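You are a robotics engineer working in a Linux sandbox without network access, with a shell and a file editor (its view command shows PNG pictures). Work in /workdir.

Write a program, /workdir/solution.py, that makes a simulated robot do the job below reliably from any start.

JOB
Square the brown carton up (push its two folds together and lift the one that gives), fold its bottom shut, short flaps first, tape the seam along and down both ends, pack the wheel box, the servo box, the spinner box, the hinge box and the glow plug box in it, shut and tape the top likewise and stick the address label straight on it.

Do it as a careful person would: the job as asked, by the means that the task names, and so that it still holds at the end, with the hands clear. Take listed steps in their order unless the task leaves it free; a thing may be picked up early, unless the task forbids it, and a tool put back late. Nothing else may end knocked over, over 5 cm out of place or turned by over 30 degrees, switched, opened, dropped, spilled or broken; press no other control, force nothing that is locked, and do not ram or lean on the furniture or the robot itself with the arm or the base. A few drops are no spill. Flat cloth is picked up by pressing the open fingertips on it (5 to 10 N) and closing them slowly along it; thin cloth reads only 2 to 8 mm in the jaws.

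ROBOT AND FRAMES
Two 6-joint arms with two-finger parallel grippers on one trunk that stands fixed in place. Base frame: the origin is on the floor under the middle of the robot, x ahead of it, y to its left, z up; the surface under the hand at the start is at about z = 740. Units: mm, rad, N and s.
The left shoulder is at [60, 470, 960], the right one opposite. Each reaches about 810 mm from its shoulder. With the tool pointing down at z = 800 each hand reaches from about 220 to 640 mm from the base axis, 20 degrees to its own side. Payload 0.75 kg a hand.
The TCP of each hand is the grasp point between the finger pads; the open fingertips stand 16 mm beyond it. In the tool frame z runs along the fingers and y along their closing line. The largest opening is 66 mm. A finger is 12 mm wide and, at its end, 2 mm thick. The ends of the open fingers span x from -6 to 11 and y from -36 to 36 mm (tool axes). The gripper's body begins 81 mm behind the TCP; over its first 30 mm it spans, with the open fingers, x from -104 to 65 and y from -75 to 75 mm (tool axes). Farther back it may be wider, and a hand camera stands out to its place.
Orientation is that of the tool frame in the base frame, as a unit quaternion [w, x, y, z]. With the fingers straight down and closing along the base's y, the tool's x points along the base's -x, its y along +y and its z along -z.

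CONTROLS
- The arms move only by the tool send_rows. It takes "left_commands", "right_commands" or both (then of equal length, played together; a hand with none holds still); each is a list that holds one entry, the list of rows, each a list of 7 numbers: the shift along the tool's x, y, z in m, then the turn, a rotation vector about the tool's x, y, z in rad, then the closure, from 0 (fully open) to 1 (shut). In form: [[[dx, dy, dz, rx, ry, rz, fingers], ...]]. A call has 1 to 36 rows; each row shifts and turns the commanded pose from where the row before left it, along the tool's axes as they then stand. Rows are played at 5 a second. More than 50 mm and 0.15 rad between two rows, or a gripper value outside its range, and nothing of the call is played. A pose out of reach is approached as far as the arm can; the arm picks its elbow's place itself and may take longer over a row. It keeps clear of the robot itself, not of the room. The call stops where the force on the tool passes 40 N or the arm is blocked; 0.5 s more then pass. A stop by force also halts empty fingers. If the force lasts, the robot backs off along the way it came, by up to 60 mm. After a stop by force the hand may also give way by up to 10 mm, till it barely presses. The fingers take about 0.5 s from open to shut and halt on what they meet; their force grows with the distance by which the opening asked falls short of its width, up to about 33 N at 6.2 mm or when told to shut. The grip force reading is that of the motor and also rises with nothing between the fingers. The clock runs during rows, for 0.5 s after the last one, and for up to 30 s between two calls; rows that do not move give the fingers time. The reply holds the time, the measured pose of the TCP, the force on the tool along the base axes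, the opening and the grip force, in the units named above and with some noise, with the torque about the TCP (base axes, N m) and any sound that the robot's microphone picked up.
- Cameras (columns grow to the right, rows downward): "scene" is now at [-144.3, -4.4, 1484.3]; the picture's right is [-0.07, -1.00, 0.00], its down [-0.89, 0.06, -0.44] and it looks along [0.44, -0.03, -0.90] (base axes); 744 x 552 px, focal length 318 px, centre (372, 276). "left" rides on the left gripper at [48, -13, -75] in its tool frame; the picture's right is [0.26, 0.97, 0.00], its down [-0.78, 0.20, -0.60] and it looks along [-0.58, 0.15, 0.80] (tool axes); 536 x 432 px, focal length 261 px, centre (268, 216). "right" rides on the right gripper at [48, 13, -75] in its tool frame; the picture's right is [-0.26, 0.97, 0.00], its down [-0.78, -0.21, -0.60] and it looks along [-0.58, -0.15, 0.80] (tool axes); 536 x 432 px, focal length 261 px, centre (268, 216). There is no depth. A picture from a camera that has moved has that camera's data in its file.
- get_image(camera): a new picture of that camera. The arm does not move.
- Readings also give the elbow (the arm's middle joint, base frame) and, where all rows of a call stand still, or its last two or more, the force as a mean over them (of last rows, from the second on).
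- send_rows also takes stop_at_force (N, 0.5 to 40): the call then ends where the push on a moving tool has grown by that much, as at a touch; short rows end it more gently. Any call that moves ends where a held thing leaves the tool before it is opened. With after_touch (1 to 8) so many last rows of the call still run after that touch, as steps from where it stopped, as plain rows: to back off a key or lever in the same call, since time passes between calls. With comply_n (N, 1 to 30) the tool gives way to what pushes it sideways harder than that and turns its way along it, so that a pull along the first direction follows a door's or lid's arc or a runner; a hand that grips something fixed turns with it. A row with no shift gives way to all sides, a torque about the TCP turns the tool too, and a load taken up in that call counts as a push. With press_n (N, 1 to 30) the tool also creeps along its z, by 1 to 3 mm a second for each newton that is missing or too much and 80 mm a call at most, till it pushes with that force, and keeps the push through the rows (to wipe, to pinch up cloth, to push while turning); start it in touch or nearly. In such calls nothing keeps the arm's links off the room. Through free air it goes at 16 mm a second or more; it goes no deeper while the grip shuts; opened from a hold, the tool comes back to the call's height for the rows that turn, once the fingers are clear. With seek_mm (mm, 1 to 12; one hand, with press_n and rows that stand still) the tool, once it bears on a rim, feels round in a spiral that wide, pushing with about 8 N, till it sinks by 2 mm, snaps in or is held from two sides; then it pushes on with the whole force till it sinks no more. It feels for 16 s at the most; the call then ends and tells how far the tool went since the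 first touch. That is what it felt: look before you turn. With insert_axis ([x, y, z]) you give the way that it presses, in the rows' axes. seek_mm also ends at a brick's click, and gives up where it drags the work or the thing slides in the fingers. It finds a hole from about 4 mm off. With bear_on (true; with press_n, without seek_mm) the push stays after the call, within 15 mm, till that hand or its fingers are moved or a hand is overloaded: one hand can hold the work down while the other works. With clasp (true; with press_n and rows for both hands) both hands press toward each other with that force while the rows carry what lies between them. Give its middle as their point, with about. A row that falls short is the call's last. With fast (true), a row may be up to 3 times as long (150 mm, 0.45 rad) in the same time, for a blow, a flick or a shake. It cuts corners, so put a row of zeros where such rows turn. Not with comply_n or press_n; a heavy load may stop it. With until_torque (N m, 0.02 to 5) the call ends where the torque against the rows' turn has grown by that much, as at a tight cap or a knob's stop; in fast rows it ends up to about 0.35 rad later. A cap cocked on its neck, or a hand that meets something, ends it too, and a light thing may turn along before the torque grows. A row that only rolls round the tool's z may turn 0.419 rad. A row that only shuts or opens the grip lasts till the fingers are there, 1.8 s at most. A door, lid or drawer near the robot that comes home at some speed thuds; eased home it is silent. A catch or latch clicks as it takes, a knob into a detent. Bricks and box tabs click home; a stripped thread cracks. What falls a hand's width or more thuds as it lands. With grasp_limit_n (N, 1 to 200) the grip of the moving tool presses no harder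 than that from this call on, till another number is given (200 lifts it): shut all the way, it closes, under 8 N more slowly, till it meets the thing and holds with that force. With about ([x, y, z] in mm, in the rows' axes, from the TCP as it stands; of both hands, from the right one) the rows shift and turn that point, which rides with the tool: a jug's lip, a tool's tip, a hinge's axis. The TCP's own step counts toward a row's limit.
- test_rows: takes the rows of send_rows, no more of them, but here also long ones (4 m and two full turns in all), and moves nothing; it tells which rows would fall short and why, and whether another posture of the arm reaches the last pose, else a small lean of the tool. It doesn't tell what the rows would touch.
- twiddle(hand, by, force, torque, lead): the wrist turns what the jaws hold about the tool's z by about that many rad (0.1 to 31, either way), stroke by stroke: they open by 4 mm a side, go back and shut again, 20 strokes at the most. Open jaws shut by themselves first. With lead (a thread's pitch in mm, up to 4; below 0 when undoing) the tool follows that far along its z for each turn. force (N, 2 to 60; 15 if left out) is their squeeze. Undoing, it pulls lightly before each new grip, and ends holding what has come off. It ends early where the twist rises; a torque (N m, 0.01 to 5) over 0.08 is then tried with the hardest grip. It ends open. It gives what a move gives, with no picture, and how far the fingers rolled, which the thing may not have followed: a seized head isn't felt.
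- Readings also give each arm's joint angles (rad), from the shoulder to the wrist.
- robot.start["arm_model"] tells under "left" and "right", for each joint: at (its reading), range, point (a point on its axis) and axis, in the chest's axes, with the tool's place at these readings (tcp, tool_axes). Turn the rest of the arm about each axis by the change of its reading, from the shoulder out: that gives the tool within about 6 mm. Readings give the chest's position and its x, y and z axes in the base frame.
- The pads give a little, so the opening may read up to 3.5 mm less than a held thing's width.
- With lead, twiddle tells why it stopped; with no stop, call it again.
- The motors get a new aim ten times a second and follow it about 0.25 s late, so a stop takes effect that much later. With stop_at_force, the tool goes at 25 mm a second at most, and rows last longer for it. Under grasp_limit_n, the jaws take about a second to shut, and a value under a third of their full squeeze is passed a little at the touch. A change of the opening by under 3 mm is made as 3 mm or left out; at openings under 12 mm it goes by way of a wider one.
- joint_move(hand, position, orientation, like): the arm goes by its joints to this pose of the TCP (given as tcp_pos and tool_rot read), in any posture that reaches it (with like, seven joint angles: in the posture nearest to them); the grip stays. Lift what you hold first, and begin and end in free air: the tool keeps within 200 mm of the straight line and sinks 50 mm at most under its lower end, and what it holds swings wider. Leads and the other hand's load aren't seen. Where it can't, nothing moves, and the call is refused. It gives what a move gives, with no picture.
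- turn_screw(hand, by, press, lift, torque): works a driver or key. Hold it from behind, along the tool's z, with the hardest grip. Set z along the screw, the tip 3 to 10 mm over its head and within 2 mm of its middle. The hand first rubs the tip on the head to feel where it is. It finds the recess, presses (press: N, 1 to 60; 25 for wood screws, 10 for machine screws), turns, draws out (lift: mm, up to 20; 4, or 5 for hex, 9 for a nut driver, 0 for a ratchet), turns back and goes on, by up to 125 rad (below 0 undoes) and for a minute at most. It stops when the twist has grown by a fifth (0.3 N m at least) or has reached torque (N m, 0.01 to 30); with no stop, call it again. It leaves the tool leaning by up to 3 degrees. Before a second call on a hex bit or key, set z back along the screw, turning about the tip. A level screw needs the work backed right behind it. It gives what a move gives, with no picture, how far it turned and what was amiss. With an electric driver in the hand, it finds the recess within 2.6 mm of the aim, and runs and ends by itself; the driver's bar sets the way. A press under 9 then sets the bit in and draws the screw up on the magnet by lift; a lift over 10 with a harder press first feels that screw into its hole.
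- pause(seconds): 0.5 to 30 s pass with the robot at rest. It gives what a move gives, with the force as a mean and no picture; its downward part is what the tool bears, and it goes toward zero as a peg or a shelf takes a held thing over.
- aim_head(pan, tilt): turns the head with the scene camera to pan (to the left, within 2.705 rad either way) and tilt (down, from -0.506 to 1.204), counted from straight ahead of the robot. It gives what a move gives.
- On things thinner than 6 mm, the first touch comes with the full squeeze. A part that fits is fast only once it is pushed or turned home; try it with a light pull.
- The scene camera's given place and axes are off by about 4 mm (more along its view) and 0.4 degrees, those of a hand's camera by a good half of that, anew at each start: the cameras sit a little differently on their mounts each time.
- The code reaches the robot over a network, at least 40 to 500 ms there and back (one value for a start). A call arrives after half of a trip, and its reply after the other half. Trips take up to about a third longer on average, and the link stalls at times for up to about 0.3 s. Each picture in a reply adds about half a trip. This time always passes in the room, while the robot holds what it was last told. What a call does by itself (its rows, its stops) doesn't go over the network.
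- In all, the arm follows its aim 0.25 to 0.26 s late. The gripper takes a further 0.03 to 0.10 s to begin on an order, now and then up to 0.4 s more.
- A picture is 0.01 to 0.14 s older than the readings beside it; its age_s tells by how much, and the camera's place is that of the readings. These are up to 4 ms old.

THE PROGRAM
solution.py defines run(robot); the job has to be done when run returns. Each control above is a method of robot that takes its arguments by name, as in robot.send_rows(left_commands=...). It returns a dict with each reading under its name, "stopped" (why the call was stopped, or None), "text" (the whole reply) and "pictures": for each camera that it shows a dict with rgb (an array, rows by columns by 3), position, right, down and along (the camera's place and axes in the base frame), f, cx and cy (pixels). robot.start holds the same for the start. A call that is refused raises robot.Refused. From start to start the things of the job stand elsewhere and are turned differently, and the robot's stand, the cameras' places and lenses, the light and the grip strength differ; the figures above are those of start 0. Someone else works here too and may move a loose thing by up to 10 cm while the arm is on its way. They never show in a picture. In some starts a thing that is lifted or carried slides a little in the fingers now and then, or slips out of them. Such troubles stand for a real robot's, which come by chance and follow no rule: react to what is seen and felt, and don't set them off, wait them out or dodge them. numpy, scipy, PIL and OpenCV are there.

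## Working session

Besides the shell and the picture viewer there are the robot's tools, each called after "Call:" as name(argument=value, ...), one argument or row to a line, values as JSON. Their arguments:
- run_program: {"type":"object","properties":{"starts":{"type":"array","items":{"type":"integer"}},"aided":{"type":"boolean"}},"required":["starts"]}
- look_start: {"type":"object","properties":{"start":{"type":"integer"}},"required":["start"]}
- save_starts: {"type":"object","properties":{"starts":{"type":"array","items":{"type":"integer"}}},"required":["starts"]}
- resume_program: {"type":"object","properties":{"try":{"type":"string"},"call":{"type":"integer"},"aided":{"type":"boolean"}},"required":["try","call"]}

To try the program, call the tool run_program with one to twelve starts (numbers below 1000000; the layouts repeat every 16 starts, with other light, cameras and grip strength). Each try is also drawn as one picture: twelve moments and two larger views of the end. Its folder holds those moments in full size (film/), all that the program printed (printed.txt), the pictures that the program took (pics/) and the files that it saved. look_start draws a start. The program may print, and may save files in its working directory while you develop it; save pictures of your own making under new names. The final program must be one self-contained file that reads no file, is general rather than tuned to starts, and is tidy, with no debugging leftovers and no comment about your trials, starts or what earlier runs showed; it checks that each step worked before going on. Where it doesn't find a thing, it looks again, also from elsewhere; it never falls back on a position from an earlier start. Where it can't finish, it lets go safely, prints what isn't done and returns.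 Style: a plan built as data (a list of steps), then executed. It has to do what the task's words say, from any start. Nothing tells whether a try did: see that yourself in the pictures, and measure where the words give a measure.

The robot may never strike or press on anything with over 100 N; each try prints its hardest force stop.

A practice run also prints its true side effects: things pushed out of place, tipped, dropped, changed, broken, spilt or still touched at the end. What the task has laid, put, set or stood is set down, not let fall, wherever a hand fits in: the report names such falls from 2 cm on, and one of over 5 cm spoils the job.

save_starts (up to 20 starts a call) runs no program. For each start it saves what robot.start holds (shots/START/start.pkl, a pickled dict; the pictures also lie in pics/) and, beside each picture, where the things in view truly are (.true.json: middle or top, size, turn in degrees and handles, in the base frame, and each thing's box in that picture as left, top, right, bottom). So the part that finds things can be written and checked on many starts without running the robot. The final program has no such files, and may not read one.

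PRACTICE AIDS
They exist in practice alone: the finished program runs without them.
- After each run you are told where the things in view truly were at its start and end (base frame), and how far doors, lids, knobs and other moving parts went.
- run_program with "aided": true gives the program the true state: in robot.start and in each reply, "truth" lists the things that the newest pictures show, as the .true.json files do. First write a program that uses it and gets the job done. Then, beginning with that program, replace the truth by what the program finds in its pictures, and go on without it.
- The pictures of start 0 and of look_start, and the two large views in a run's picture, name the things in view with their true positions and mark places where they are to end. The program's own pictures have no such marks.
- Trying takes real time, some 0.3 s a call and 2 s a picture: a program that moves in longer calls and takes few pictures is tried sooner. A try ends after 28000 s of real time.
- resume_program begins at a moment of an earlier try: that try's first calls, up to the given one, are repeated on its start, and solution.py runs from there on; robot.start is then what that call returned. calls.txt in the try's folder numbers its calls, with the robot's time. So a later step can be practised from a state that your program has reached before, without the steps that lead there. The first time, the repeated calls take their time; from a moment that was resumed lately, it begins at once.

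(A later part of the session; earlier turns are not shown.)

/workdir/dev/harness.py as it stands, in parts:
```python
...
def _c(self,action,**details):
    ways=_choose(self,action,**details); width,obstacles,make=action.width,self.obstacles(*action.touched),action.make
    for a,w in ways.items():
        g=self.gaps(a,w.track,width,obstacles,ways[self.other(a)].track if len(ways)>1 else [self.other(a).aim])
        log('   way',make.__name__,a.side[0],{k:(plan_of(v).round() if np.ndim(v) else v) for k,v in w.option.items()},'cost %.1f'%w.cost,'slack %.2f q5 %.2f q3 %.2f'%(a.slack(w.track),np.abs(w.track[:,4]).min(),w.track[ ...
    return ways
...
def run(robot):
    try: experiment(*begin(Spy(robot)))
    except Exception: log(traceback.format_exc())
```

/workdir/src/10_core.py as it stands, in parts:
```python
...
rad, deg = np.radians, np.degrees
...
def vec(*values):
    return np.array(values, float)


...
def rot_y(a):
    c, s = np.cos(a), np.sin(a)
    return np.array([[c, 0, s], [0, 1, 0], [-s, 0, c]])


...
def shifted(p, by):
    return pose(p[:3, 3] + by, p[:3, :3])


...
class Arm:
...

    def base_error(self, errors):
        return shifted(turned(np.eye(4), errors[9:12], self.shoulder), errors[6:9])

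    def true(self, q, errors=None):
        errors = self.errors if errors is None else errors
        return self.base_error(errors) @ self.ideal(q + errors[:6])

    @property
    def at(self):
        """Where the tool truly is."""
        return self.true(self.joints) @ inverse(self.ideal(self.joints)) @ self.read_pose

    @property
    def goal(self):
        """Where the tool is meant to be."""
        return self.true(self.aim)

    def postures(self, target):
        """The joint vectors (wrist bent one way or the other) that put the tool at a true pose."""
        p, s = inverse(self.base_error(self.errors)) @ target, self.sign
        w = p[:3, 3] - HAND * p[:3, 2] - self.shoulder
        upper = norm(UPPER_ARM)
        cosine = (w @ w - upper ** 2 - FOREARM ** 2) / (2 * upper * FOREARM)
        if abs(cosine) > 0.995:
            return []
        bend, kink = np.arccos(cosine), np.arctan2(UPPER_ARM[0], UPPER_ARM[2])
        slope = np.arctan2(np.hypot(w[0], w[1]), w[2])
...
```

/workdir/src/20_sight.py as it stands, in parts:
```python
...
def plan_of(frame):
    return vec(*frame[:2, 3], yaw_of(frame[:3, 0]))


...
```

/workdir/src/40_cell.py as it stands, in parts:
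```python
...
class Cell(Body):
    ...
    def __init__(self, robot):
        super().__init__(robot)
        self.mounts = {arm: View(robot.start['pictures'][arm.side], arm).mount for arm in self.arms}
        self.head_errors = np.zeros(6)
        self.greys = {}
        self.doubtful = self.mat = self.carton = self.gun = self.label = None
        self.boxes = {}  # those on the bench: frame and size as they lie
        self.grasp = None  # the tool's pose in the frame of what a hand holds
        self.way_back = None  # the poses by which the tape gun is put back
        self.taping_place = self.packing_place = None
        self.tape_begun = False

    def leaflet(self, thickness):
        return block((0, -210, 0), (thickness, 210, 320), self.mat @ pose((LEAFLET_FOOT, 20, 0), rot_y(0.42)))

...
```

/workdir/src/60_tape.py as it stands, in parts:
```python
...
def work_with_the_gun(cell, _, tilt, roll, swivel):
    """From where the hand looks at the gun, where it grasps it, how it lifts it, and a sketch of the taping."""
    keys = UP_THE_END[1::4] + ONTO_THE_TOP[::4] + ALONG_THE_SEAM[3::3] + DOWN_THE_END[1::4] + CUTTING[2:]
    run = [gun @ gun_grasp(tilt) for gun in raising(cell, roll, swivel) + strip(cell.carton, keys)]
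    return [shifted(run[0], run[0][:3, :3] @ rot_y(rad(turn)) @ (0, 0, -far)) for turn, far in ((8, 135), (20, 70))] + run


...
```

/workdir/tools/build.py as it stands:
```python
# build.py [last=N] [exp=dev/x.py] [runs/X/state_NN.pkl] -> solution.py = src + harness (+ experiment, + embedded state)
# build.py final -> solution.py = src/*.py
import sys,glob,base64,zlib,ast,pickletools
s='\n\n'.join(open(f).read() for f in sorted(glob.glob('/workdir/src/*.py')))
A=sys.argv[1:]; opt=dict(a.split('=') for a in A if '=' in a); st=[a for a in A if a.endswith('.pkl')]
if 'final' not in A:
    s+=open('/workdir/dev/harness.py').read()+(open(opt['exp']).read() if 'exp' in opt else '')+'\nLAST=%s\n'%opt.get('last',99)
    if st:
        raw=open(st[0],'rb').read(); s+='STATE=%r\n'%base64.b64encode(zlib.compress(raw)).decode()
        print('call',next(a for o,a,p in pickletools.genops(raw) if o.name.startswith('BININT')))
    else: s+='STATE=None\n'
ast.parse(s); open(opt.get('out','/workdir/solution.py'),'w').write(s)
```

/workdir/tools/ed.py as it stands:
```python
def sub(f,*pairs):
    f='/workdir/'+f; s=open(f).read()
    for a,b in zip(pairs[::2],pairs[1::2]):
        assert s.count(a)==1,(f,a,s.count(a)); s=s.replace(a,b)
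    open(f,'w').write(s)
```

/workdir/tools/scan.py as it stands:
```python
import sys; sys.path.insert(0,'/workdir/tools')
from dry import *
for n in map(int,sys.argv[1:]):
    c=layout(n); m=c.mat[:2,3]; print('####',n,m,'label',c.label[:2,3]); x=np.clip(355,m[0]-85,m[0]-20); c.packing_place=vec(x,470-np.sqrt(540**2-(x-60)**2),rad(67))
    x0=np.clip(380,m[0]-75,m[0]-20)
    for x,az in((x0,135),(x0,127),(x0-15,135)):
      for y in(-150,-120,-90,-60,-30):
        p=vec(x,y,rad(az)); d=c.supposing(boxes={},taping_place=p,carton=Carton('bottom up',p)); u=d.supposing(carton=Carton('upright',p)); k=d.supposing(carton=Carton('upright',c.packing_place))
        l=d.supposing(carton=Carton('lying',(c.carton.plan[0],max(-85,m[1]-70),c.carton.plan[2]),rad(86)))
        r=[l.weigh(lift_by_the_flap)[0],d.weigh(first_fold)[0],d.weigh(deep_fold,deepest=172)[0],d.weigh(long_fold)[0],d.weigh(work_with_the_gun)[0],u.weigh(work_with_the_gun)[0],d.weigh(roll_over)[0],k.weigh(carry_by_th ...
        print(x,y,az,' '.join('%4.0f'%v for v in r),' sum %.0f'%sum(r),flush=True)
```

```bash
paste /tmp/a.txt /tmp/b.txt | sed 's/\.0 / /; s/\.0 / /; s/  */ /g'
```

```text
#### 0 [ 365. -185.] label [ 481. -459.]	#### 2 [415. -85.] label [ 555. -375.]
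345 -150 135 7 4 4 5 21 31 11 7 sum 90	380 -150 135 7 5 8 5 14 21 9 inf sum inf
345 -120 135 7 4 4 5 21 30 10 4 sum 84	380 -120 135 7 5 4 4 14 22 9 4 sum 69
345 -90 135 7 4 4 5 21 30 9 4 sum 84	380 -90 135 7 5 4 4 14 21 9 4 sum 67
345 -60 135 7 4 4 5 21 33 9 3 sum 87	380 -60 135 8 5 4 5 15 22 9 4 sum 72
345 -30 135 8 5 4 5 27 inf 9 3 sum inf	380 -30 135 8 5 4 5 22 inf 9 4 sum inf
345 -150 127 7 4 4 5 21 31 9 7 sum 87	380 -150 127 7 5 11 5 15 22 9 inf sum inf
345 -120 127 7 4 4 4 23 32 9 4 sum 87	380 -120 127 7 4 4 4 16 22 9 4 sum 70
345 -90 127 7 4 4 4 26 inf 9 3 sum inf	380 -90 127 7 4 4 4 24 inf 9 3 sum inf
345 -60 127 7 4 4 4 inf inf 9 3 sum inf	380 -60 127 7 4 4 4 inf inf 9 3 sum inf
345 -30 127 7 4 4 4 inf inf 9 3 sum inf	380 -30 127 8 4 4 4 inf inf 9 3 sum inf
330 -150 135 7 4 4 5 21 30 11 7 sum 89	365 -150 135 7 5 5 5 14 22 9 8 sum 74
330 -120 135 7 4 4 5 20 30 9 4 sum 83	365 -120 135 7 5 4 4 14 22 9 4 sum 68
330 -90 135 7 4 4 5 21 31 9 4 sum 85	365 -90 135 7 5 4 5 14 21 9 4 sum 68
330 -60 135 7 4 4 5 22 34 9 3 sum 89	365 -60 135 7 5 4 5 15 23 9 4 sum 72
330 -30 135 7 4 4 5 31 inf 9 3 sum inf	365 -30 135 8 5 4 5 24 inf 9 4 sum inf
#### 8 [415. -35.] label [ 477. -310.]	#### 15 [465. 15.] label [ 605. -275.]
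380 -150 135 8 5 8 5 14 16 10 inf sum inf	390 -150 135 7 5 13 5 19 20 9 inf sum inf
380 -120 135 8 5 4 4 14 16 11 4 sum 66	390 -120 135 7 5 4 4 19 20 9 6 sum 73
380 -90 135 8 5 4 4 14 16 11 4 sum 66	390 -90 135 7 5 4 4 19 20 9 4 sum 71
380 -60 135 9 5 4 5 15 22 11 4 sum 75	390 -60 135 7 5 4 4 19 24 9 4 sum 76
380 -30 135 10 5 4 5 22 inf 11 4 sum inf	390 -30 135 11 6 4 5 22 inf 9 4 sum inf
380 -150 127 8 5 11 5 15 17 9 inf sum inf	390 -150 127 6 5 inf 5 19 20 9 inf sum inf
380 -120 127 8 4 4 4 16 22 10 4 sum 73	390 -120 127 6 5 4 4 19 24 9 4 sum 76
380 -90 127 8 4 4 4 23 inf 11 3 sum inf	390 -90 127 6 4 4 4 24 33 9 3 sum 88
380 -60 127 9 4 4 4 inf inf 11 3 sum inf	390 -60 127 7 4 4 4 inf inf 9 3 sum inf
380 -30 127 9 4 4 4 inf inf 11 3 sum inf	390 -30 127 9 4 4 4 inf inf 9 3 sum inf
365 -150 135 8 5 5 5 14 17 10 8 sum 70	375 -150 135 7 5 6 5 19 20 9 10 sum 80
365 -120 135 8 5 4 4 14 16 11 4 sum 66	375 -120 135 7 5 4 4 19 20 9 4 sum 71
365 -90 135 8 5 4 5 14 17 11 4 sum 67	375 -90 135 7 5 4 4 19 20 9 4 sum 71
365 -60 135 8 5 4 5 16 23 11 4 sum 75	375 -60 135 7 5 4 5 19 25 9 4 sum 77
365 -30 135 9 5 4 5 24 inf 11 4 sum inf	375 -30 135 8 5 4 5 24 inf 9 4 sum inf
#### 14 [515. -35.] label [ 654. -303.]	#### 10 [ 515. -135.] label [ 607. -408.]
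440 -150 135 8 13 inf 5 19 20 9 inf sum inf	440 -150 135 10 13 inf 5 18 19 9 inf sum inf
440 -120 135 8 7 inf 4 20 20 9 inf sum inf	440 -120 135 10 7 inf 4 17 19 9 inf sum inf
440 -90 135 9 7 4 4 20 21 9 5 sum 78	440 -90 135 10 7 4 4 17 18 9 5 sum 74
440 -60 135 inf 8 4 4 20 22 9 5 sum inf	440 -60 135 inf 8 4 4 18 23 9 5 sum inf
440 -30 135 inf inf 6 4 23 28 9 5 sum inf	440 -30 135 inf inf 6 4 inf inf 9 5 sum inf
440 -150 127 7 13 inf inf 20 21 9 inf sum inf	440 -150 127 7 13 inf inf 18 20 9 inf sum inf
440 -120 127 8 5 inf 6 20 23 9 inf sum inf	440 -120 127 8 5 inf 6 19 23 9 inf sum inf
440 -90 127 8 5 4 4 25 29 9 4 sum 89	440 -90 127 8 5 4 4 inf 28 9 4 sum inf
440 -60 127 inf 5 4 4 inf inf 8 4 sum inf	440 -60 127 inf 5 4 4 inf inf 8 4 sum inf
440 -30 127 inf 7 4 4 inf inf 8 5 sum inf	440 -30 127 inf 7 4 4 inf inf 8 5 sum inf
425 -150 135 7 7 inf 4 19 19 9 inf sum inf	425 -150 135 9 7 inf 4 17 19 9 inf sum inf
425 -120 135 8 6 6 4 19 19 9 10 sum 82	425 -120 135 10 6 6 4 17 18 9 10 sum 80
425 -90 135 8 7 4 4 19 20 9 4 sum 74	425 -90 135 9 7 4 4 16 17 9 4 sum 71
425 -60 135 inf 7 4 4 19 22 9 4 sum inf	425 -60 135 inf 7 4 4 18 22 9 4 sum inf
425 -30 135 inf 8 4 4 24 28 8 5 sum inf	425 -30 135 inf 8 4 4 inf inf 8 5 sum inf
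```

```bash
cd /workdir/tools; python3 - <<'E'
from ed import sub
sub('src/40_cell.py',"        self.taping_place = self.packing_place = None\n","",
"    def leaflet(self, thickness):",'''    @property
    def taping_place(self):
        """Where the right arm can run the gun over the carton, clear of the leaflet and of the bench's front edge."""
        return vec(np.clip(380, self.mat[0, 3] - 85, self.mat[0, 3] - 20), -90, rad(135))

    @property
    def packing_place(self):
        """Where the left arm can reach all over the carton's floor."""
        x, shoulder = np.clip(355, self.mat[0, 3] - 85, self.mat[0, 3] - 20), self.left.shoulder
        return vec(x, shoulder[1] - np.sqrt(540 ** 2 - (x - shoulder[0]) ** 2), rad(67))

    def leaflet(self, thickness):''')
E
cat > dryall <<'E'
#!/bin/bash
cd /workdir/tools; (python3 dry.py 0 1 2 3 4 5 6 7 > /tmp/a.txt 2>&1 &  python3 dry.py 8 9 10 11 12 13 14 15 > /tmp/b.txt 2>&1; wait); cat /tmp/a.txt /tmp/b.txt | sed 's/  */ /g; s/, name: .*} cost/} cost/' | cut -c1-190
E
chmod +x dryall; time N=2 ./dryall | grep -v "joint_move"
```

```text
##### 0 mat (365, -185) gun [ 312. -686. 0.2]
2 way carrying_aside l {quarter: 0, pitch: 17, skew: 0, roll: 0, spot: ([372., 233., -1.])} cost 2.2 slack 0.45 q5 1.03 q3 1.37 {}
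2 way carrying_aside l {quarter: 0, pitch: 17, skew: 0, roll: 0, spot: ([504., 211., 2.])} cost 2.2 slack 0.35 q5 0.76 q3 1.21 {}
2 way carrying_aside l {quarter: 0, pitch: 17, skew: 0, roll: -14, spot: ([328., 365., -3.])} cost 6.3 slack 0.50 q5 0.38 q3 1.47 {glow plug box: 8}
7 way work_with_the_gun r {tilt: 23, roll: 5, swivel: 10} cost 21.6 slack 0.49 q5 0.15 q3 1.12 {own stand: 11}
Traceback (most recent call last):
 File "/workdir/tools/dry.py", line 67, in <module>
 try: s.act(c,*s.details)
 ~~~~~^^^^^^^^^^^^^^
 File "<string>", line 1926, in pack
 File "<string>", line 1204, in approach
 File "/workdir/tools/dry.py", line 30, in why
 try: return _ch(self,action,**det)
 ~~~^^^^^^^^^^^^^^^^^^^
 File "<string>", line 2028, in _c
 File "<string>", line 688, in plan_of
IndexError: too many indices for array: array is 1-dimensional, but 2 were indexed
##### 8 mat (415, -35) gun [ 413. -532. 0.1]
2 way carrying_aside l {quarter: 0, pitch: 17, skew: 0, roll: 0, spot: ([400., 339., 3.])} cost 5.9 slack 0.77 q5 0.20 q3 2.26 {}
2 way carrying_aside l {quarter: 2, pitch: 17, skew: 0, roll: 0, spot: ([488., 273., -1.])} cost 1.9 slack 0.59 q5 0.45 q3 1.72 {}
7 way work_with_the_gun r {tilt: 30, roll: 9, swivel: 30} cost 13.9 slack 0.42 q5 0.35 q3 0.97 {}
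Traceback (most recent call last):
 File "/workdir/tools/dry.py", line 67, in <module>
 try: s.act(c,*s.details)
 ~~~~~^^^^^^^^^^^^^^
 File "<string>", line 1926, in pack
 File "<string>", line 1204, in approach
 File "/workdir/tools/dry.py", line 30, in why
 try: return _ch(self,action,**det)
 ~~~^^^^^^^^^^^^^^^^^^^
 File "<string>", line 2028, in _c
 File "<string>", line 688, in plan_of
IndexError: too many indices for array: array is 1-dimensional, but 2 were indexed
real	0m25.573s
user	0m39.129s
sys	0m0.226s
```

```bash
cd /workdir/tools; python3 - <<'E'
from ed import sub
sub('src/60_tape.py',"    return [shifted(run[0], run[0][:3, :3] @ rot_y(rad(turn)) @ (0, 0, -far)) for turn, far in ((8, 135), (20, 70))] + run",
"    return [shifted(run[0], cell.gun[:3, :3] @ by) for by in ((-50, -15, 125), (-5, -roll, 60))] + run")
sub('dev/harness.py',"plan_of(v).round() if np.ndim(v) else v","plan_of(v).round() if np.ndim(v)==2 else v")
E
time N=2 ./dryall | grep -v "joint_move"
```

```text
##### 0 mat (365, -185) gun [ 312. -686. 0.2]
2 way carrying_aside l {quarter: 0, pitch: 17, skew: 0, roll: 0, spot: ([372., 233., -1.])} cost 2.2 slack 0.45 q5 1.03 q3 1.37 {}
2 way carrying_aside l {quarter: 0, pitch: 17, skew: 0, roll: 0, spot: ([504., 211., 2.])} cost 2.2 slack 0.35 q5 0.76 q3 1.21 {}
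2 way carrying_aside l {quarter: 0, pitch: 17, skew: 0, roll: -14, spot: ([328., 365., -3.])} cost 6.3 slack 0.50 q5 0.38 q3 1.47 {glow plug box: 8}
7 way work_with_the_gun r {tilt: 30, roll: 5, swivel: 10} cost 14.0 slack 0.39 q5 0.30 q3 0.91 {}
20 way work_with_the_gun r {tilt: 30, roll: 5, swivel: 10} cost 21.5 slack 0.30 q5 0.10 q3 1.00 {}
 sim 553s cpu 19s
##### 1 mat (415, -85) gun [ 375. -579. 0.2]
2 way carrying_aside l {quarter: 0, pitch: 17, skew: 0, roll: 0, spot: ([422., 223., 0.])} cost 2.1 slack 0.45 q5 1.06 q3 1.37 {}
7 way work_with_the_gun r {tilt: 30, roll: 5, swivel: 10} cost 12.2 slack 0.35 q5 0.35 q3 0.97 {}
20 way work_with_the_gun r {tilt: 37, roll: 0, swivel: 10} cost 14.8 slack 0.23 q5 0.30 q3 0.81 {}
 sim 514s cpu 16s
##### 2 mat (415, -85) gun [ 362. -543. 0.1]
2 way carrying_aside l {quarter: 0, pitch: 17, skew: 0, roll: 0, spot: ([400., 245., 1.])} cost 1.8 slack 0.62 q5 0.70 q3 1.77 {}
2 way carrying_aside l {quarter: 0, pitch: 17, skew: 0, roll: 0, spot: ([488., 201., 2.])} cost 1.9 slack 0.56 q5 0.39 q3 1.59 {}
7 way work_with_the_gun r {tilt: 30, roll: 9, swivel: 10} cost 13.6 slack 0.29 q5 0.35 q3 0.97 {}
20 way work_with_the_gun r {tilt: 37, roll: 5, swivel: 10} cost 16.1 slack 0.23 q5 0.30 q3 0.81 {}
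 sim 518s cpu 17s
##### 3 mat (465, -35) gun [ 412. -493. 0.1]
2 way carrying_aside l {quarter: 0, pitch: 17, skew: 0, roll: 0, spot: ([516., 229., 2.])} cost 1.3 slack 0.55 q5 0.52 q3 1.62 {}
7 way work_with_the_gun r {tilt: 37, roll: 9, swivel: 30} cost 16.2 slack 0.29 q5 0.32 q3 0.69 {}
20 way work_with_the_gun r {tilt: 37, roll: 9, swivel: 30} cost 17.6 slack 0.23 q5 0.30 q3 0.81 {}
 sim 513s cpu 17s
##### 4 mat (465, -135) gun [ 471. -616. 0.1]
2 way carrying_aside l {quarter: 0, pitch: 17, skew: 0, roll: 0, spot: ([560., 327., 2.])} cost 2.0 slack 0.26 q5 0.73 q3 1.04 {}
2 way carrying_aside l {quarter: 2, pitch: 17, skew: 0, roll: 0, spot: ([450., 327., -1.])} cost 2.4 slack 0.60 q5 0.43 q3 1.67 {}
2 way carrying_aside l {quarter: 0, pitch: 17, skew: 0, roll: -14, spot: ([516., 415., 2.])} cost 3.7 slack 0.26 q5 0.76 q3 1.04 {}
7 way work_with_the_gun r {tilt: 37, roll: 5, swivel: 30} cost 13.5 slack 0.27 q5 0.40 q3 0.55 {}
20 way work_with_the_gun r {tilt: 37, roll: 0, swivel: 30} cost 15.2 slack 0.23 q5 0.30 q3 0.55 {}
 sim 575s cpu 28s
##### 5 mat (415, -135) gun [ 351. -636. 0.1]
2 way carrying_aside l {quarter: 2, pitch: 17, skew: 0, roll: 0, spot: ([510., 327., -1.])} cost 3.1 slack 0.39 q5 0.64 q3 1.32 {}
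2 way carrying_aside l {quarter: 0, pitch: 17, skew: 0, roll: 0, spot: ([290., 371., 1.])} cost 1.9 slack 0.57 q5 0.45 q3 1.97 {}
7 way work_with_the_gun r {tilt: 30, roll: 0, swivel: 10} cost 11.3 slack 0.41 q5 0.35 q3 0.97 {}
20 way work_with_the_gun r {tilt: 37, roll: 0, swivel: 10} cost 14.5 slack 0.23 q5 0.30 q3 0.81 {}
 sim 523s cpu 18s
##### 6 mat (465, -185) gun [ 447. -647. -0.2]
2 way carrying_aside l {quarter: 0, pitch: 17, skew: -18, roll: 14, spot: ([538., 233., -2.])} cost 7.0 slack 0.19 q5 0.90 q3 0.86 {}
2 way carrying_aside l {quarter: 0, pitch: 17, skew: 0, roll: 0, spot: ([538., 343., 2.])} cost 2.0 slack 0.33 q5 0.78 q3 1.19 {}
2 way carrying_aside l {quarter: 0, pitch: 40, skew: 18, roll: -14, spot: ([340., 365., 2.])} cost 12.1 slack 0.12 q5 0.53 q3 0.89 {}
2 TROUBLE no way is found for the carrying aside
 sim 49s cpu 4s
##### 7 mat (415, -35) gun [ 362. -493. 0.1]
7 way work_with_the_gun r {tilt: 37, roll: 9, swivel: 30} cost 15.4 slack 0.29 q5 0.35 q3 0.69 {}
20 way work_with_the_gun r {tilt: 37, roll: 9, swivel: 10} cost 17.5 slack 0.23 q5 0.29 q3 0.81 {}
 sim 500s cpu 16s
##### 8 mat (415, -35) gun [ 413. -532. 0.1]
2 way carrying_aside l {quarter: 0, pitch: 17, skew: 0, roll: 0, spot: ([400., 339., 3.])} cost 5.9 slack 0.77 q5 0.20 q3 2.26 {}
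2 way carrying_aside l {quarter: 2, pitch: 17, skew: 0, roll: 0, spot: ([488., 273., -1.])} cost 1.9 slack 0.59 q5 0.45 q3 1.72 {}
7 way work_with_the_gun r {tilt: 30, roll: 9, swivel: 30} cost 13.9 slack 0.42 q5 0.35 q3 0.97 {}
20 way work_with_the_gun r {tilt: 37, roll: 5, swivel: 10} cost 15.8 slack 0.23 q5 0.30 q3 0.81 {}
 sim 542s cpu 31s
##### 9 mat (415, -35) gun [ 384. -546. 0.2]
2 way carrying_aside l {quarter: 2, pitch: 17, skew: 0, roll: 14, spot: ([554., 273., -0.])} cost 4.4 slack 0.49 q5 0.45 q3 1.49 {}
7 way work_with_the_gun r {tilt: 30, roll: 5, swivel: 10} cost 12.3 slack 0.32 q5 0.35 q3 0.97 {}
16 way grasp_of_a_box l {quarter: 2} cost 9.3 slack 0.42 q5 0.71 q3 1.37 {wall: -4}
20 way work_with_the_gun r {tilt: 37, roll: 0, swivel: 10} cost 14.9 slack 0.23 q5 0.30 q3 0.81 {}
 sim 514s cpu 18s
##### 10 mat (515, -135) gun [ 473. -575. -0.]
2 way push_on_the_folds r {facing: 1, skew: -15, offset: -34} cost 9.6 slack 0.52 q5 0.73 q3 1.84 {label: -2}
2 way carrying_aside l {quarter: 1, pitch: 17, skew: 0, roll: 0, spot: ([522., 349., 1.])} cost 3.9 slack 0.36 q5 0.47 q3 1.24 {}
2 way carrying_aside l {quarter: 0, pitch: 17, skew: 0, roll: 0, spot: ([390., 349., 2.])} cost 5.0 slack 0.62 q5 0.23 q3 1.78 {}
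2 way carrying_aside l {quarter: 0, pitch: 17, skew: 0, roll: 0, spot: ([456., 415., -2.])} cost 2.3 slack 0.61 q5 0.70 q3 1.74 {}
3 way push_on_the_folds r {facing: 1, skew: -15, offset: -34} cost 9.6 slack 0.52 q5 0.73 q3 1.84 {label: -2}
4 way lift_by_the_flap r {tilt: 15, lag: 17, swerve: 10, facing: -1} cost 9.3 slack 0.44 q5 0.30 q3 0.64 {}
7 way work_with_the_gun r {tilt: 37, roll: 9, swivel: 30} cost 16.7 slack 0.22 q5 0.33 q3 0.52 {}
14 way grasp_of_a_box l {quarter: 0} cost 9.4 slack 0.31 q5 1.24 q3 0.97 {carton: -10}
20 way work_with_the_gun r {tilt: 37, roll: 9, swivel: 30} cost 16.7 slack 0.22 q5 0.33 q3 0.52 {}
 sim 557s cpu 18s
##### 11 mat (415, -85) gun [ 362. -543. 0.1]
2 way carrying_aside l {quarter: 0, pitch: 17, skew: 0, roll: 0, spot: ([400., 245., 2.])} cost 2.0 slack 0.77 q5 0.38 q3 2.07 {}
2 way carrying_aside l {quarter: 0, pitch: 17, skew: 18, roll: 0, spot: ([510., 201., 0.])} cost 4.3 slack 0.25 q5 1.04 q3 0.91 {servo box: 8}
7 way work_with_the_gun r {tilt: 30, roll: 9, swivel: 10} cost 13.6 slack 0.29 q5 0.35 q3 0.97 {}
20 way work_with_the_gun r {tilt: 37, roll: 5, swivel: 10} cost 16.1 slack 0.23 q5 0.30 q3 0.81 {}
 sim 525s cpu 18s
##### 12 mat (515, -85) gun [ 466. -527. 0.]
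2 way carrying_aside l {quarter: 2, pitch: 17, skew: 0, roll: 0, spot: ([412., 355., -1.])} cost 3.3 slack 0.46 q5 0.41 q3 1.46 {}
2 way carrying_aside l {quarter: 2, pitch: 17, skew: 0, roll: 0, spot: ([456., 465., -1.])} cost 2.3 slack 0.72 q5 0.68 q3 1.90 {}
2 way carrying_aside l {quarter: 3, pitch: 30, skew: 0, roll: -14, spot: ([588., 377., -2.])} cost 11.1 slack 0.20 q5 0.34 q3 0.98 {servo box: 10}
7 way work_with_the_gun r {tilt: 37, roll: 9, swivel: 30} cost 17.2 slack 0.24 q5 0.29 q3 0.60 {}
20 way work_with_the_gun r {tilt: 37, roll: 9, swivel: 30} cost 17.0 slack 0.24 q5 0.29 q3 0.60 {}
 sim 560s cpu 16s
##### 13 mat (415, -85) gun [ 362. -543. 0.1]
7 way work_with_the_gun r {tilt: 30, roll: 9, swivel: 10} cost 13.6 slack 0.29 q5 0.35 q3 0.97 {}
20 way work_with_the_gun r {tilt: 37, roll: 5, swivel: 10} cost 16.1 slack 0.23 q5 0.30 q3 0.81 {}
 sim 512s cpu 16s
##### 14 mat (515, -35) gun [ 468. -486. 0.1]
7 way work_with_the_gun r {tilt: 30, roll: 9, swivel: 30} cost 19.3 slack 0.18 q5 0.24 q3 0.63 {}
20 way work_with_the_gun r {tilt: 37, roll: 9, swivel: 30} cost 19.7 slack 0.19 q5 0.26 q3 0.54 {}
 sim 518s cpu 15s
##### 15 mat (465, 15) gun [ 412. -443. 0.1]
7 way work_with_the_gun r {tilt: 30, roll: 9, swivel: 30} cost 19.3 slack 0.31 q5 0.20 q3 0.97 {}
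20 way work_with_the_gun r {tilt: 37, roll: 9, swivel: 30} cost 20.1 slack 0.23 q5 0.23 q3 0.81 {}
 sim 493s cpu 16s
real	2m31.110s
user	4m44.286s
sys	0m0.834s
```

```bash
cd /workdir
python3 tools/build.py
```

```text
(no output)
```

Call:
run_program(
  starts=[2,8,14],
  aided=true,
)

```text
start 2: the program ran to its end; ended at 713 s after 290 calls; force stops 0; side effects: none; picture: runs/059_start2/film.png
truly, at the start (base frame, mm): brown carton middle [420.0, -10.0, 742.0], turned -90.0 degrees; wheel box middle [407.0, 209.0, 753.0], turned 68.0 degrees; brown carton inside top [375.0, -10.0, 818.0], turned -90.0 degrees; servo box middle [318.0, 365.0, 755.0], turned -176.0 degrees; spinner box middle [278.0, 212.0, 760.0], turned 89.0 degrees; hinge box middle [498.0, 342.0, 750.0], turned -34.0 degrees; glow plug box middle [283.0, 283.0, 751.0], turned 179.0 degrees; address label middle [555.0, -375.0, 815.0], turned -90.0 degrees; brown carton front bottom flap middle [331.0, -10.0, 742.0], turned to 0.0 degrees (shut 90.0, open 0.0); brown carton left bottom flap middle [335.0, 25.0, 748.0], turned to 0.0 degrees (shut 90.0, open 0.0); brown carton back bottom flap middle [331.0, -160.0, 751.0], turned to 0.0 degrees (shut 90.0, open 0.0); brown carton left wall middle [420.0, 25.0, 748.0], turned to 2.0 degrees (shut 90.0, open 0.0); brown carton back wall middle [420.0, -160.0, 751.0], turned to 178.0 degrees (shut 90.0, open 0.0); brown carton left top flap middle [505.0, 25.0, 748.0], turned to 0.0 degrees (shut 90.0, open 0.0); brown carton front top flap middle [509.0, -10.0, 742.0], turned to 0.0 degrees (shut 90.0, open 0.0); brown carton back top flap middle [509.0, -160.0, 751.0], turned to 0.0 degrees (shut 90.0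, open 0.0)
truly, at the end (base frame, mm): glow plug box middle [442.0, -107.0, 758.0], turned 38.0 degrees; address label middle [555.0, -375.0, 815.0], turned -90.0 degrees; blue tape gun middle [460.0, -533.0, 769.0], turned 1.0 degrees; brown carton right top flap middle [432.0, -140.0, 839.0], turned to 90.4 degrees (shut 90.0, open 0.0); brown carton back top flap middle [355.0, -112.0, 843.0], turned to 90.1 degrees (shut 90.0, open 0.0); brown carton back wall middle [327.0, -138.0, 792.0], turned to 91.5 degrees (shut 90.0, open 0.0); brown carton right wall middle [458.0, -168.0, 792.0], turned to 88.5 degrees (shut 90.0, open 0.0); label feeder middle [581.0, -375.0, 777.0], turned -90.0 degrees; brown carton front top flap middle [410.0, -58.0, 843.0], turned to 90.4 degrees (shut 90.0, open 0.0)
truly, parts that move: brown carton front bottom flap turns from 90 (shut) to 0 (open) degrees: 0 at the start, -1.5 to 89.8 on the way, 89.8 at the end; brown carton left bottom flap turns from 90 (shut) to 0 (open) degrees: 0 at the start, 0 to 148.3 on the way, 89.7 at the end; brown carton back bottom flap turns from 90 (shut) to 0 (open) degrees: 0 at the start, -5.6 to 90.3 on the way, 90 at the end; brown carton left wall turns from 90 (shut) to 0 (open) degrees: 2 at the start, 2 to 135 on the way, 88.5 at the end; brown carton back wall turns from 90 (shut) to 0 (open) degrees: 178 at the start, 45 to 178 on the way, 91.5 at the end; brown carton left top flap turns from 90 (shut) to 0 (open) degrees: 0 at the start, -1.2 to 149.5 on the way, 91.1 at the end; brown carton front top flap turns from 90 (shut) to 0 (open) degrees: 0 at the start, -41.8 to 90.4 on the way, 90.4 at the end; brown carton back top flap turns from 90 (shut) to 0 (open) degrees: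 0 at the start, -45.4 to 90.3 on the way, 90.1 at the end

start 8: the program ran to its end; ended at 173 s after 96 calls; force stops 3, the hardest at 51 N; side effects: none; picture: runs/059_start8/film.png
truly, at the start (base frame, mm): brown carton middle [355.0, 26.0, 742.0], turned -74.0 degrees; wheel box middle [488.0, 238.0, 753.0], turned -33.0 degrees; brown carton inside top [312.0, 13.0, 818.0], turned -74.0 degrees; servo box middle [343.0, 236.0, 755.0], turned 139.0 degrees; spinner box middle [595.0, 265.0, 760.0], turned 92.0 degrees; hinge box middle [504.0, 377.0, 750.0], turned 44.0 degrees; glow plug box middle [312.0, 368.0, 751.0], turned 53.0 degrees; address label middle [477.0, -310.0, 815.0], turned -92.0 degrees; brown carton back wall middle [397.0, -118.0, 751.0], turned to 178.0 degrees (shut 90.0, open 0.0); brown carton back bottom flap middle [311.0, -143.0, 751.0], turned to 0.0 degrees (shut 90.0, open 0.0); brown carton front bottom flap middle [269.0, 1.0, 742.0], turned to 0.0 degrees (shut 90.0, open 0.0); brown carton back top flap middle [482.0, -93.0, 751.0], turned to 0.0 degrees (shut 90.0, open 0.0); brown carton left wall middle [345.0, 59.0, 748.0], turned to 2.0 degrees (shut 90.0, open 0.0); brown carton left bottom flap middle [263.0, 36.0, 748.0], turned to 0.0 degrees (shut 90.0, open 0.0); brown carton left top flap middle [426.0, 83.0, 748.0], turned to 0.0 degrees (shut 90.0, open 0.0); brown carton front top flap middle [440.0, 51.0, 742.0], turned to 0.0 degrees (shut 90.0, open 0.0)
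truly, at the end (base frame, mm): wheel box middle [490.0, 275.0, 753.0], turned -27.0 degrees; brown carton inside top [332.0, 120.0, 818.0], turned -83.0 degrees; servo box middle [403.0, 427.0, 755.0], turned 172.0 degrees; spinner box middle [595.0, 265.0, 760.0], turned 92.0 degrees; hinge box middle [504.0, 377.0, 750.0], turned 44.0 degrees; glow plug box middle [312.0, 368.0, 751.0], turned 53.0 degrees; address label middle [477.0, -310.0, 815.0], turned -92.0 degrees; brown carton left wall middle [372.0, 161.0, 748.0], turned to 2.0 degrees (shut 90.0, open 0.0); brown carton right wall middle [399.0, -58.0, 744.0], turned to 2.0 degrees (shut 90.0, open 0.0); brown carton left bottom flap middle [288.0, 150.0, 748.0], turned to 0.0 degrees (shut 90.0, open 0.0); brown carton right bottom flap middle [315.0, -68.0, 744.0], turned to -0.0 degrees (shut 90.0, open 0.0); brown carton left top flap middle [456.0, 171.0, 748.0], turned to 0.0 degrees (shut 90.0, open 0.0); brown carton back wall middle [395.0, -23.0, 751.0], turned to 178.0 degrees (shut 90.0, open 0.0); brown carton back bottom flap middle [307.0, -34.0, 751.0], turned to 0.0 degrees (shut 90.0, open 0.0); brown carton front bottom flap middle [288.0, 115.0, 742.0], turned to 0.1 degrees (shut 90.0, open 0.0); label feeder middle [503.0, -310.0, 777.0], turned -92.0 degrees
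truly, parts that move: brown carton back wall turns from 90 (shut) to 0 (open) degrees: 178 at the start, 178 to 178 on the way, 178 at the end; brown carton back bottom flap turns from 90 (shut) to 0 (open) degrees: 0 at the start, 0 to 0 on the way, 0 at the end; brown carton front bottom flap turns from 90 (shut) to 0 (open) degrees: 0 at the start, 0 to 0.1 on the way, 0.1 at the end; brown carton back top flap turns from 90 (shut) to 0 (open) degrees: 0 at the start, 0 to 0 on the way, 0 at the end; brown carton left wall turns from 90 (shut) to 0 (open) degrees: 2 at the start, 2 to 2 on the way, 2 at the end; brown carton left bottom flap turns from 90 (shut) to 0 (open) degrees: 0 at the start, 0 to 0 on the way, 0 at the end; brown carton left top flap turns from 90 (shut) to 0 (open) degrees: 0 at the start, 0 to 0 on the way, 0 at the end; brown carton front top flap turns from 90 (shut) to 0 (open) degrees: 0 at the start, 0 to 0 on the way, 0 at the end

start 14: the program ran to its end; ended at 142 s after 70 calls; force stops 0; side effects: sc carton front bottom is still touched; picture: runs/059_start14/film.png
truly, at the start (base frame, mm): brown carton middle [450.0, 114.0, 742.0], turned -76.0 degrees; wheel box middle [656.0, 260.0, 753.0], turned -4.0 degrees; brown carton inside top [406.0, 103.0, 818.0], turned -76.0 degrees; servo box middle [417.0, 490.0, 755.0], turned -84.0 degrees; spinner box middle [635.0, 359.0, 760.0], turned -164.0 degrees; hinge box middle [527.0, 392.0, 750.0], turned 118.0 degrees; glow plug box middle [485.0, 292.0, 751.0], turned -8.0 degrees; address label middle [654.0, -303.0, 815.0], turned -93.0 degrees; brown carton back bottom flap middle [400.0, -54.0, 751.0], turned to 0.0 degrees (shut 90.0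, open 0.0); brown carton back wall middle [486.0, -32.0, 751.0], turned to 178.0 degrees (shut 90.0, open 0.0); brown carton front bottom flap middle [363.0, 92.0, 742.0], turned to 0.0 degrees (shut 90.0, open 0.0); brown carton left bottom flap middle [359.0, 127.0, 748.0], turned to 0.0 degrees (shut 90.0, open 0.0); brown carton left wall middle [441.0, 148.0, 748.0], turned to 2.0 degrees (shut 90.0, open 0.0); brown carton back top flap middle [572.0, -10.0, 751.0], turned to 0.0 degrees (shut 90.0, open 0.0); brown carton front top flap middle [536.0, 135.0, 742.0], turned to 0.0 degrees (shut 90.0, open 0.0); brown carton left top flap middle [523.0, 168.0, 748.0], turned to 0.0 degrees (shut 90.0, open 0.0)
truly, at the end (base frame, mm): brown carton middle [250.0, -51.0, 800.0], turned -82.0 degrees; wheel box middle [656.0, 260.0, 753.0], turned -4.0 degrees; brown carton inside top [242.0, -58.0, 888.0], turned -82.0 degrees; servo box middle [417.0, 490.0, 755.0], turned -84.0 degrees; spinner box middle [635.0, 359.0, 760.0], turned -164.0 degrees; hinge box middle [527.0, 392.0, 750.0], turned 118.0 degrees; glow plug box middle [485.0, 292.0, 751.0], turned -8.0 degrees; address label middle [654.0, -303.0, 815.0], turned -93.0 degrees; brown carton back bottom flap middle [237.0, -80.0, 975.0], turned to -1.1 degrees (shut 90.0, open 0.0); brown carton back wall middle [316.0, -66.0, 937.0], turned to 96.1 degrees (shut 90.0, open 0.0); brown carton left bottom flap middle [191.0, 38.0, 911.0], turned to 0.0 degrees (shut 90.0, open 0.0); brown carton back top flap middle [396.0, -52.0, 900.0], turned to 0.0 degrees (shut 90.0, open 0.0); brown carton right bottom flap middle [223.0, -182.0, 896.0], turned to 0.0 degrees (shut 90.0, open 0.0); brown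 carton left wall middle [267.0, 52.0, 876.0], turned to 83.9 degrees (shut 90.0, open 0.0); brown carton right wall middle [299.0, -169.0, 861.0], turned to 83.9 degrees (shut 90.0, open 0.0); brown carton front bottom flap middle [170.0, -65.0, 837.0], turned to 0.5 degrees (shut 90.0, open 0.0)
truly, parts that move: brown carton back bottom flap turns from 90 (shut) to 0 (open) degrees: 0 at the start, -3.7 to 0 on the way, -1.1 at the end; brown carton back wall turns from 90 (shut) to 0 (open) degrees: 178 at the start, 45 to 178 on the way, 96.1 at the end; brown carton front bottom flap turns from 90 (shut) to 0 (open) degrees: 0 at the start, 0 to 0.6 on the way, 0.5 at the end; brown carton left bottom flap turns from 90 (shut) to 0 (open) degrees: 0 at the start, 0 to 0 on the way, 0 at the end; brown carton left wall turns from 90 (shut) to 0 (open) degrees: 2 at the start, 2 to 135 on the way, 83.9 at the end; brown carton back top flap turns from 90 (shut) to 0 (open) degrees: 0 at the start, 0 to 0 on the way, 0 at the end; brown carton front top flap turns from 90 (shut) to 0 (open) degrees: 0 at the start, 0 to 0 on the way, -0 at the end; brown carton left top flap turns from 90 (shut) to 0 (open) degrees: 0 at the start, 0 to 0 on the way, 0 at the end
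```

View /workdir/runs/059_start2/film.png

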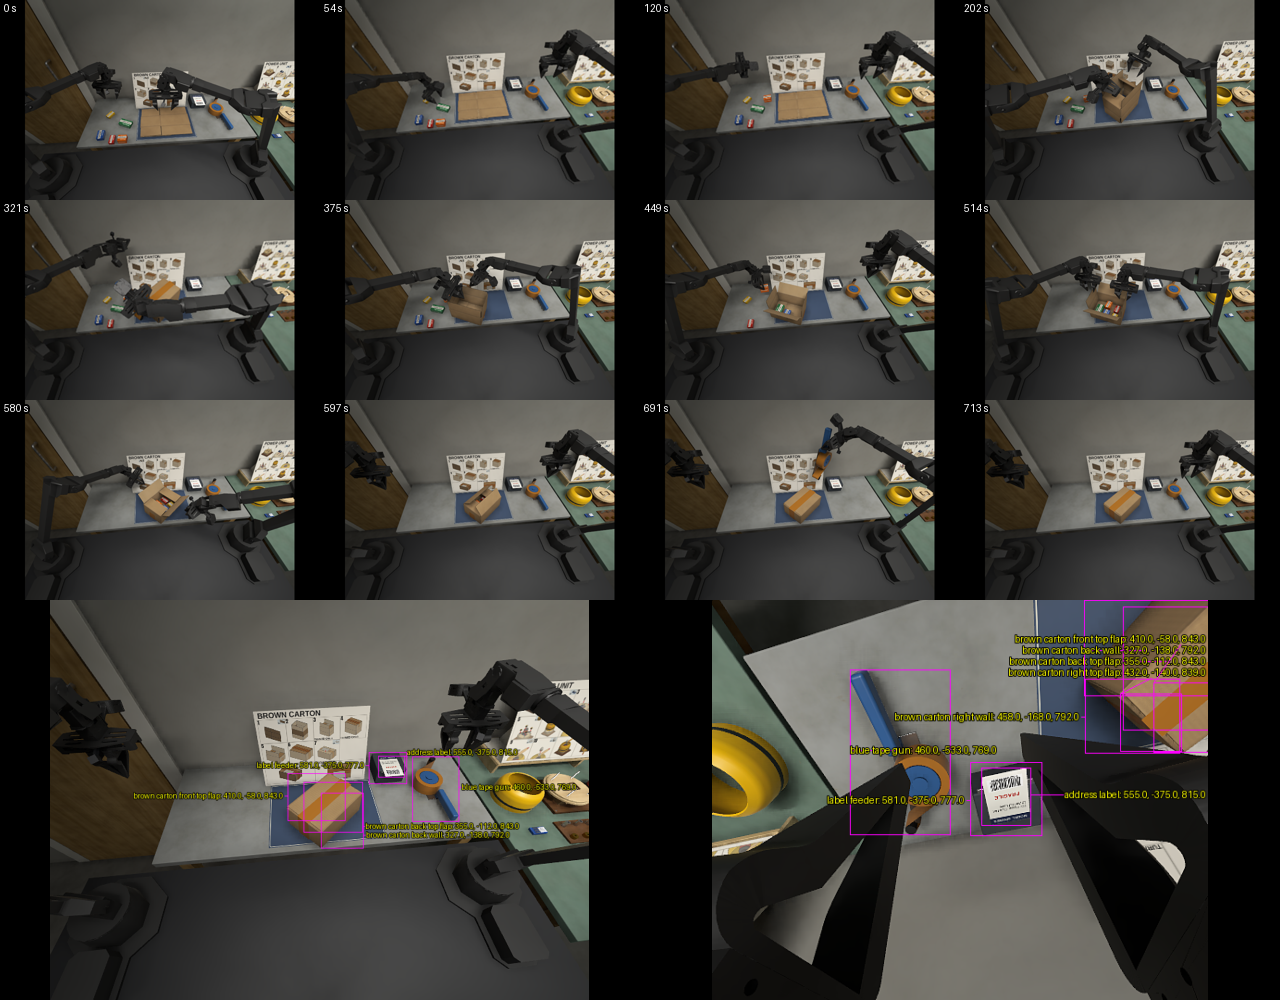

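```bash
cd /workdir; cat > tools/brief <<'E'
#!/bin/bash
# brief RUN START [from-step [to-step]] : log without moves (M=1 keeps them, L=1 keeps looks)
f=/workdir/runs/$(printf %03d $((10#$1)))_start$2/out.txt; a=${3:-0}; b=${4:-99}
awk -v a=$a -v b=$b -v M=$M -v L=$L 'BEGIN{s=a} /^== /{s=$2} s>=a&&s<=b{ if(/^    m /&&M=="")next; if(/^    look/&&L=="")next; if(/^   way/&&M=="")next; print}' $f | sed 's/  */ /g; s/\[ /[/g; s/ \]/]/g; s/'"'"'//g; s/\. / /g; s/\.\]/]/g' | cut -c1-${W:-210}
E
chmod +x tools/brief; tools/brief 59 2
```

```text
== 0 survey the bench (call 0, 0s, cpu 0)
== 1 find the things (call 30, 46s, cpu 7)
 carton lying [424 -82] az -0 corner 2 [0 -0 0 0] sup 1.00
== 2 make room for the carton (call 34, 46s, cpu 8)
 TROUBLE the fingers have missed the spinner box
 CHECK FAILED make room for the carton
== 3 square the carton up (call 67, 111s, cpu 21)
 carton lying [423 -82] az -1 corner 88 [-0 1 0 1] sup 0.82
== 4 stand it bottom up (call 77, 162s, cpu 23)
 carton bottom up [398 -82] az 136 corner 88 [-1 3 3 -1] sup 0.87
== 5 fold the short bottom flaps (call 86, 183s, cpu 24)
 carton bottom up [394 -77] az 137 corner 87 [-4 53 0 54] sup 0.88
 carton bottom up [394 -76] az 135 corner 86 [-3 93 -0 91] sup 0.87
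== 6 fold the long bottom flaps (call 99, 220s, cpu 26)
 carton bottom up [397 -74] az 135 corner 86 [46 93 48 91] sup 0.84
== 7 take the tape gun for the bottom (call 104, 236s, cpu 27)
== 8 tape the bottom (call 114, 262s, cpu 27)
 TEXT 122 [heard: rip]
 TEXT 123 [heard: rip, rip, rip]
 TEXT 129 [heard: rip, rip, rip, rip, rip]
 TEXT 130 [heard: rip]
 TEXT 133 [heard: snap]
 carton bottom up [397 -73] az 134 corner 86 [91 93 96 91] sup 0.90
== 9 put the tape gun back after the bottom (call 139, 332s, cpu 29)
== 10 turn the carton over (call 144, 348s, cpu 29)
 carton upright [362 18] az 65 corner 93 [-2 1 1 1] sup 0.95
== 11 spread its long flaps (call 149, 366s, cpu 30)
 carton upright [362 21] az 66 corner 93 [-47 -0 -49 -0] sup 0.99
== 12 pack the wheel box (call 153, 381s, cpu 31)
 carton upright [362 21] az 66 corner 93 [-47 0 -49 0] sup 0.97
== 13 pack the servo box (call 168, 413s, cpu 32)
 carton upright [363 22] az 67 corner 93 [-47 0 -49 -1] sup 0.96
== 14 pack the spinner box (call 182, 436s, cpu 33)
 carton upright [363 22] az 67 corner 93 [-47 -0 -50 -1] sup 0.99
== 15 pack the hinge box (call 196, 460s, cpu 35)
 carton upright [363 22] az 67 corner 93 [-46 -0 -50 -0] sup 0.99
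== 16 pack the glow plug box (call 209, 485s, cpu 36)
 carton upright [363 23] az 67 corner 93 [-46 -1 -50 -0] sup 0.99
== 17 bring the carton back for taping (call 223, 510s, cpu 37)
 carton upright [383 -85] az 136 corner 91 [-46 0 -39 -1] sup 0.99
== 18 fold the short top flaps (call 231, 525s, cpu 38)
 carton upright [385 -84] az 133 corner 90 [-45 55 -46 53] sup 0.96
 carton upright [385 -84] az 132 corner 91 [-45 92 -47 92] sup 1.00
== 19 fold the long top flaps (call 242, 573s, cpu 40)
 carton upright [384 -83] az 134 corner 91 [46 92 49 92] sup 1.00
== 20 take the tape gun for the top (call 247, 589s, cpu 41)
== 21 tape the top (call 259, 622s, cpu 42)
 TEXT 267 [heard: rip, snap, rip]
 TEXT 268 [heard: rip, rip, rip]
 TEXT 269 [heard: rip]
 TEXT 270 [heard: rip]
 TEXT 274 [heard: rip, rip, rip, rip, rip]
 TEXT 275 [heard: rip, snap, rip]
 TEXT 276 [heard: snap]
 carton upright [386 -82] az 133 corner 90 [82 92 87 92] sup 0.99
== 22 put the tape gun back after the top (call 284, 691s, cpu 42)
== 23 take the hands clear (call 289, 707s, cpu 43)
END 290 713s
```

```bash
cd /workdir; M=1 tools/brief 59 2 21 21; M=1 tools/brief 59 2 2 2 | head -24
```

```text
== 21 tape the top (call 259, 622s, cpu 42)
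 way hold_on_both_flaps l {tilt: 34, facing: 1} cost 4.0 slack 0.45 q5 0.44 q3 1.50 {}
 m 260 628s l[333 -30 924] e[1.1 0.6 -9] 0.7 F[-3 6 0] w66.1
 m 262 631s l[333 -30 836] e[1.3 -7 22] 2.6 F[-6 9 24] w65.2
 m 263 632s r[520 -219 1152] e[-1.6 8.2 -10.8] 2.3 F[-5 -1 -6] w21.6
 m 264 634s r[520 -219 1009] e[-3.2 4 -10.6] 2.0 F[0 0 -2] w21.6
 m 265 636s r[520 -219 1009] e[0.6 1.4 -10.1] 1.3 F[0 0 -6] w21.6
 m 266 637s r[520 -219 1009] e[0.5 1.1 -1.2] 0.3 F[4 1 -7] w21.6
 TEXT 267 [heard: rip, snap, rip]
 m 267 641s r[482 -178 1023] e[4.3 -4.5 -4.4] 3.1 F[5 -2 -9] w22.1
 TEXT 268 [heard: rip, rip, rip]
 m 268 646s r[408 -101 1042] e[-1.6 2.1 9.4] 1.9 F[-1 -5 2] w23.8
 TEXT 269 [heard: rip]
 m 269 647s l[333 -10 896] e[-0.1 1.2 -12.1] 0.9 F[4 -7 -3] w66.1
 way hold_beside_the_seam l {lean: 0.6} cost 1.5 slack 0.44 q5 0.88 q3 1.30 {}
 TEXT 270 [heard: rip]
 m 270 650s l[433 -31 969] e[-1.9 2 -12.8] 1.2 F[-4 6 3] w0.0
 m 272 654s l[402 -12 906] e[2.2 1.3 -1.5] 0.7 F[-7 5 0] w0.0
 m 273 656s l[402 -12 840] e[2.5 -3.5 14.8] 1.4 F[-1 2 12] w0.0
 TEXT 274 [heard: rip, rip, rip, rip, rip]
 TEXT 275 [heard: rip, snap, rip]
 TEXT 276 [heard: snap]
 m 276 674s r[231 85 1012] e[-6.5 2.3 -13.6] 2.5 F[0 10 -5] w22.1
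 m 277 676s l[402 -12 906] e[1.1 2.8 -3.9] 0.6 F[0 -1 -4] w0.0
 m 278 679s l[587 91 1081] e[0.1 -1.2 -4.4] 0.7 F[8 -4 -2] w0.0
 m 280 686s l[330 420 1080] e[1.2 -2.6 2.1] 0.8 F[5 -2 3] w0.0
 m 281 687s r[245 70 1092] e[-6.7 4.2 -9.5] 2.5 F[0 1 -8] w21.8
 m 282 691s r[520 -219 1152] e[-3.3 4.5 -0.4] 1.0 F[-9 -3 -8] w21.8
 carton upright [386 -82] az 133 corner 90 [82 92 87 92] sup 0.99
== 2 make room for the carton (call 34, 46s, cpu 8)
 way push_on_the_folds l {facing: 1, skew: 0, offset: -18} cost 4.1 slack 0.44 q5 0.53 q3 1.52 {}
 way push_on_the_folds r {facing: 1, skew: 0, offset: -18} cost 2.7 slack 0.38 q5 0.76 q3 2.06 {}
 way carrying_aside l {quarter: 0, pitch: 17, skew: 0, roll: 0, spot: array([402., 248., 1]), name: wheel box} cost 1.8 slack 0.62 q5 0.74 q3 1.75 {}
 m 35 54s l[417 228 844] e[2.1 -0.5 2.2] 0.3 F[-6 3 1] w66.1
 m 37 56s l[410 214 801] e[1 0 0.6] 0.3 F[1 -1 2] w66.1
 m 38 58s l[406 203 763] e[0.8 -0.9 0.9] 0.3 F[-3 3 3] w66.1
 m 39 60s l[406 203 763] e[1.2 -2.1 -0.4] 0.4 F[-5 3 3] w47.9
 m 40 63s l[399 241 763] e[-0.5 1.6 -0.4] 0.2 F[-2 1 4] w47.9
 m 41 65s l[399 241 763] e[-0.1 0.7 -1.3] 0.4 F[1 0 2] w56.8
 m 42 66s l[406 260 830] e[2 -0.8 -1.5] 0.4 F[0 0 -4] w56.8
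 way carrying_aside l {quarter: 0, pitch: 17, skew: 0, roll: 0, spot: array([490., 204., 2]), name: spinner box} cost 1.9 slack 0.56 q5 0.42 q3 1.58 {}
 m 43 68s l[281 243 858] e[2.3 -0.1 1.8] 0.2 F[6 -3 -2] w56.8
 m 45 70s l[280 222 815] e[2.9 -0.8 3.2] 0.3 F[-4 4 2] w61.9
 m 46 71s l[280 222 815] e[1.5 -2.4 1.2] 0.4 F[1 0 3] w61.9
 m 47 72s l[280 222 815] e[-1.4 -0.6 -0.7] 0.3 F[4 -4 -3] w61.9
 m 48 74s l[280 210 777] e[-1.1 -0.8 -0.9] 0.3 F[-2 4 3] w61.9
 m 49 76s l[280 210 777] e[-0.2 -2.4 -0.9] 0.6 F[-1 1 2] w0.0
 TROUBLE the fingers have missed the spinner box
 m 50 78s l[280 222 875] e[0.3 -0.9 -0.7] 0.5 F[0 -1 -5] w0.0
 m 52 80s r[330 -420 1080] e[-0.5 1.5 7] 1.5 F[1 0 0] w66.1
 m 54 84s l[330 420 1080] e[-0.2 -1.2 -1.1] 0.5 F[1 -1 -4] w0.0 r[330 -420 1080] e[-0.3 -0.2 0.4] 0.2 F[0 0 2] w66.1
 way push_on_the_folds l {facing: 1, skew: 0, offset: -18} cost 4.1 slack 0.44 q5 0.53 q3 1.52 {}
 way push_on_the_folds r {facing: 1, skew: 0, offset: -18} cost 2.7 slack 0.38 q5 0.76 q3 2.06 {}
```

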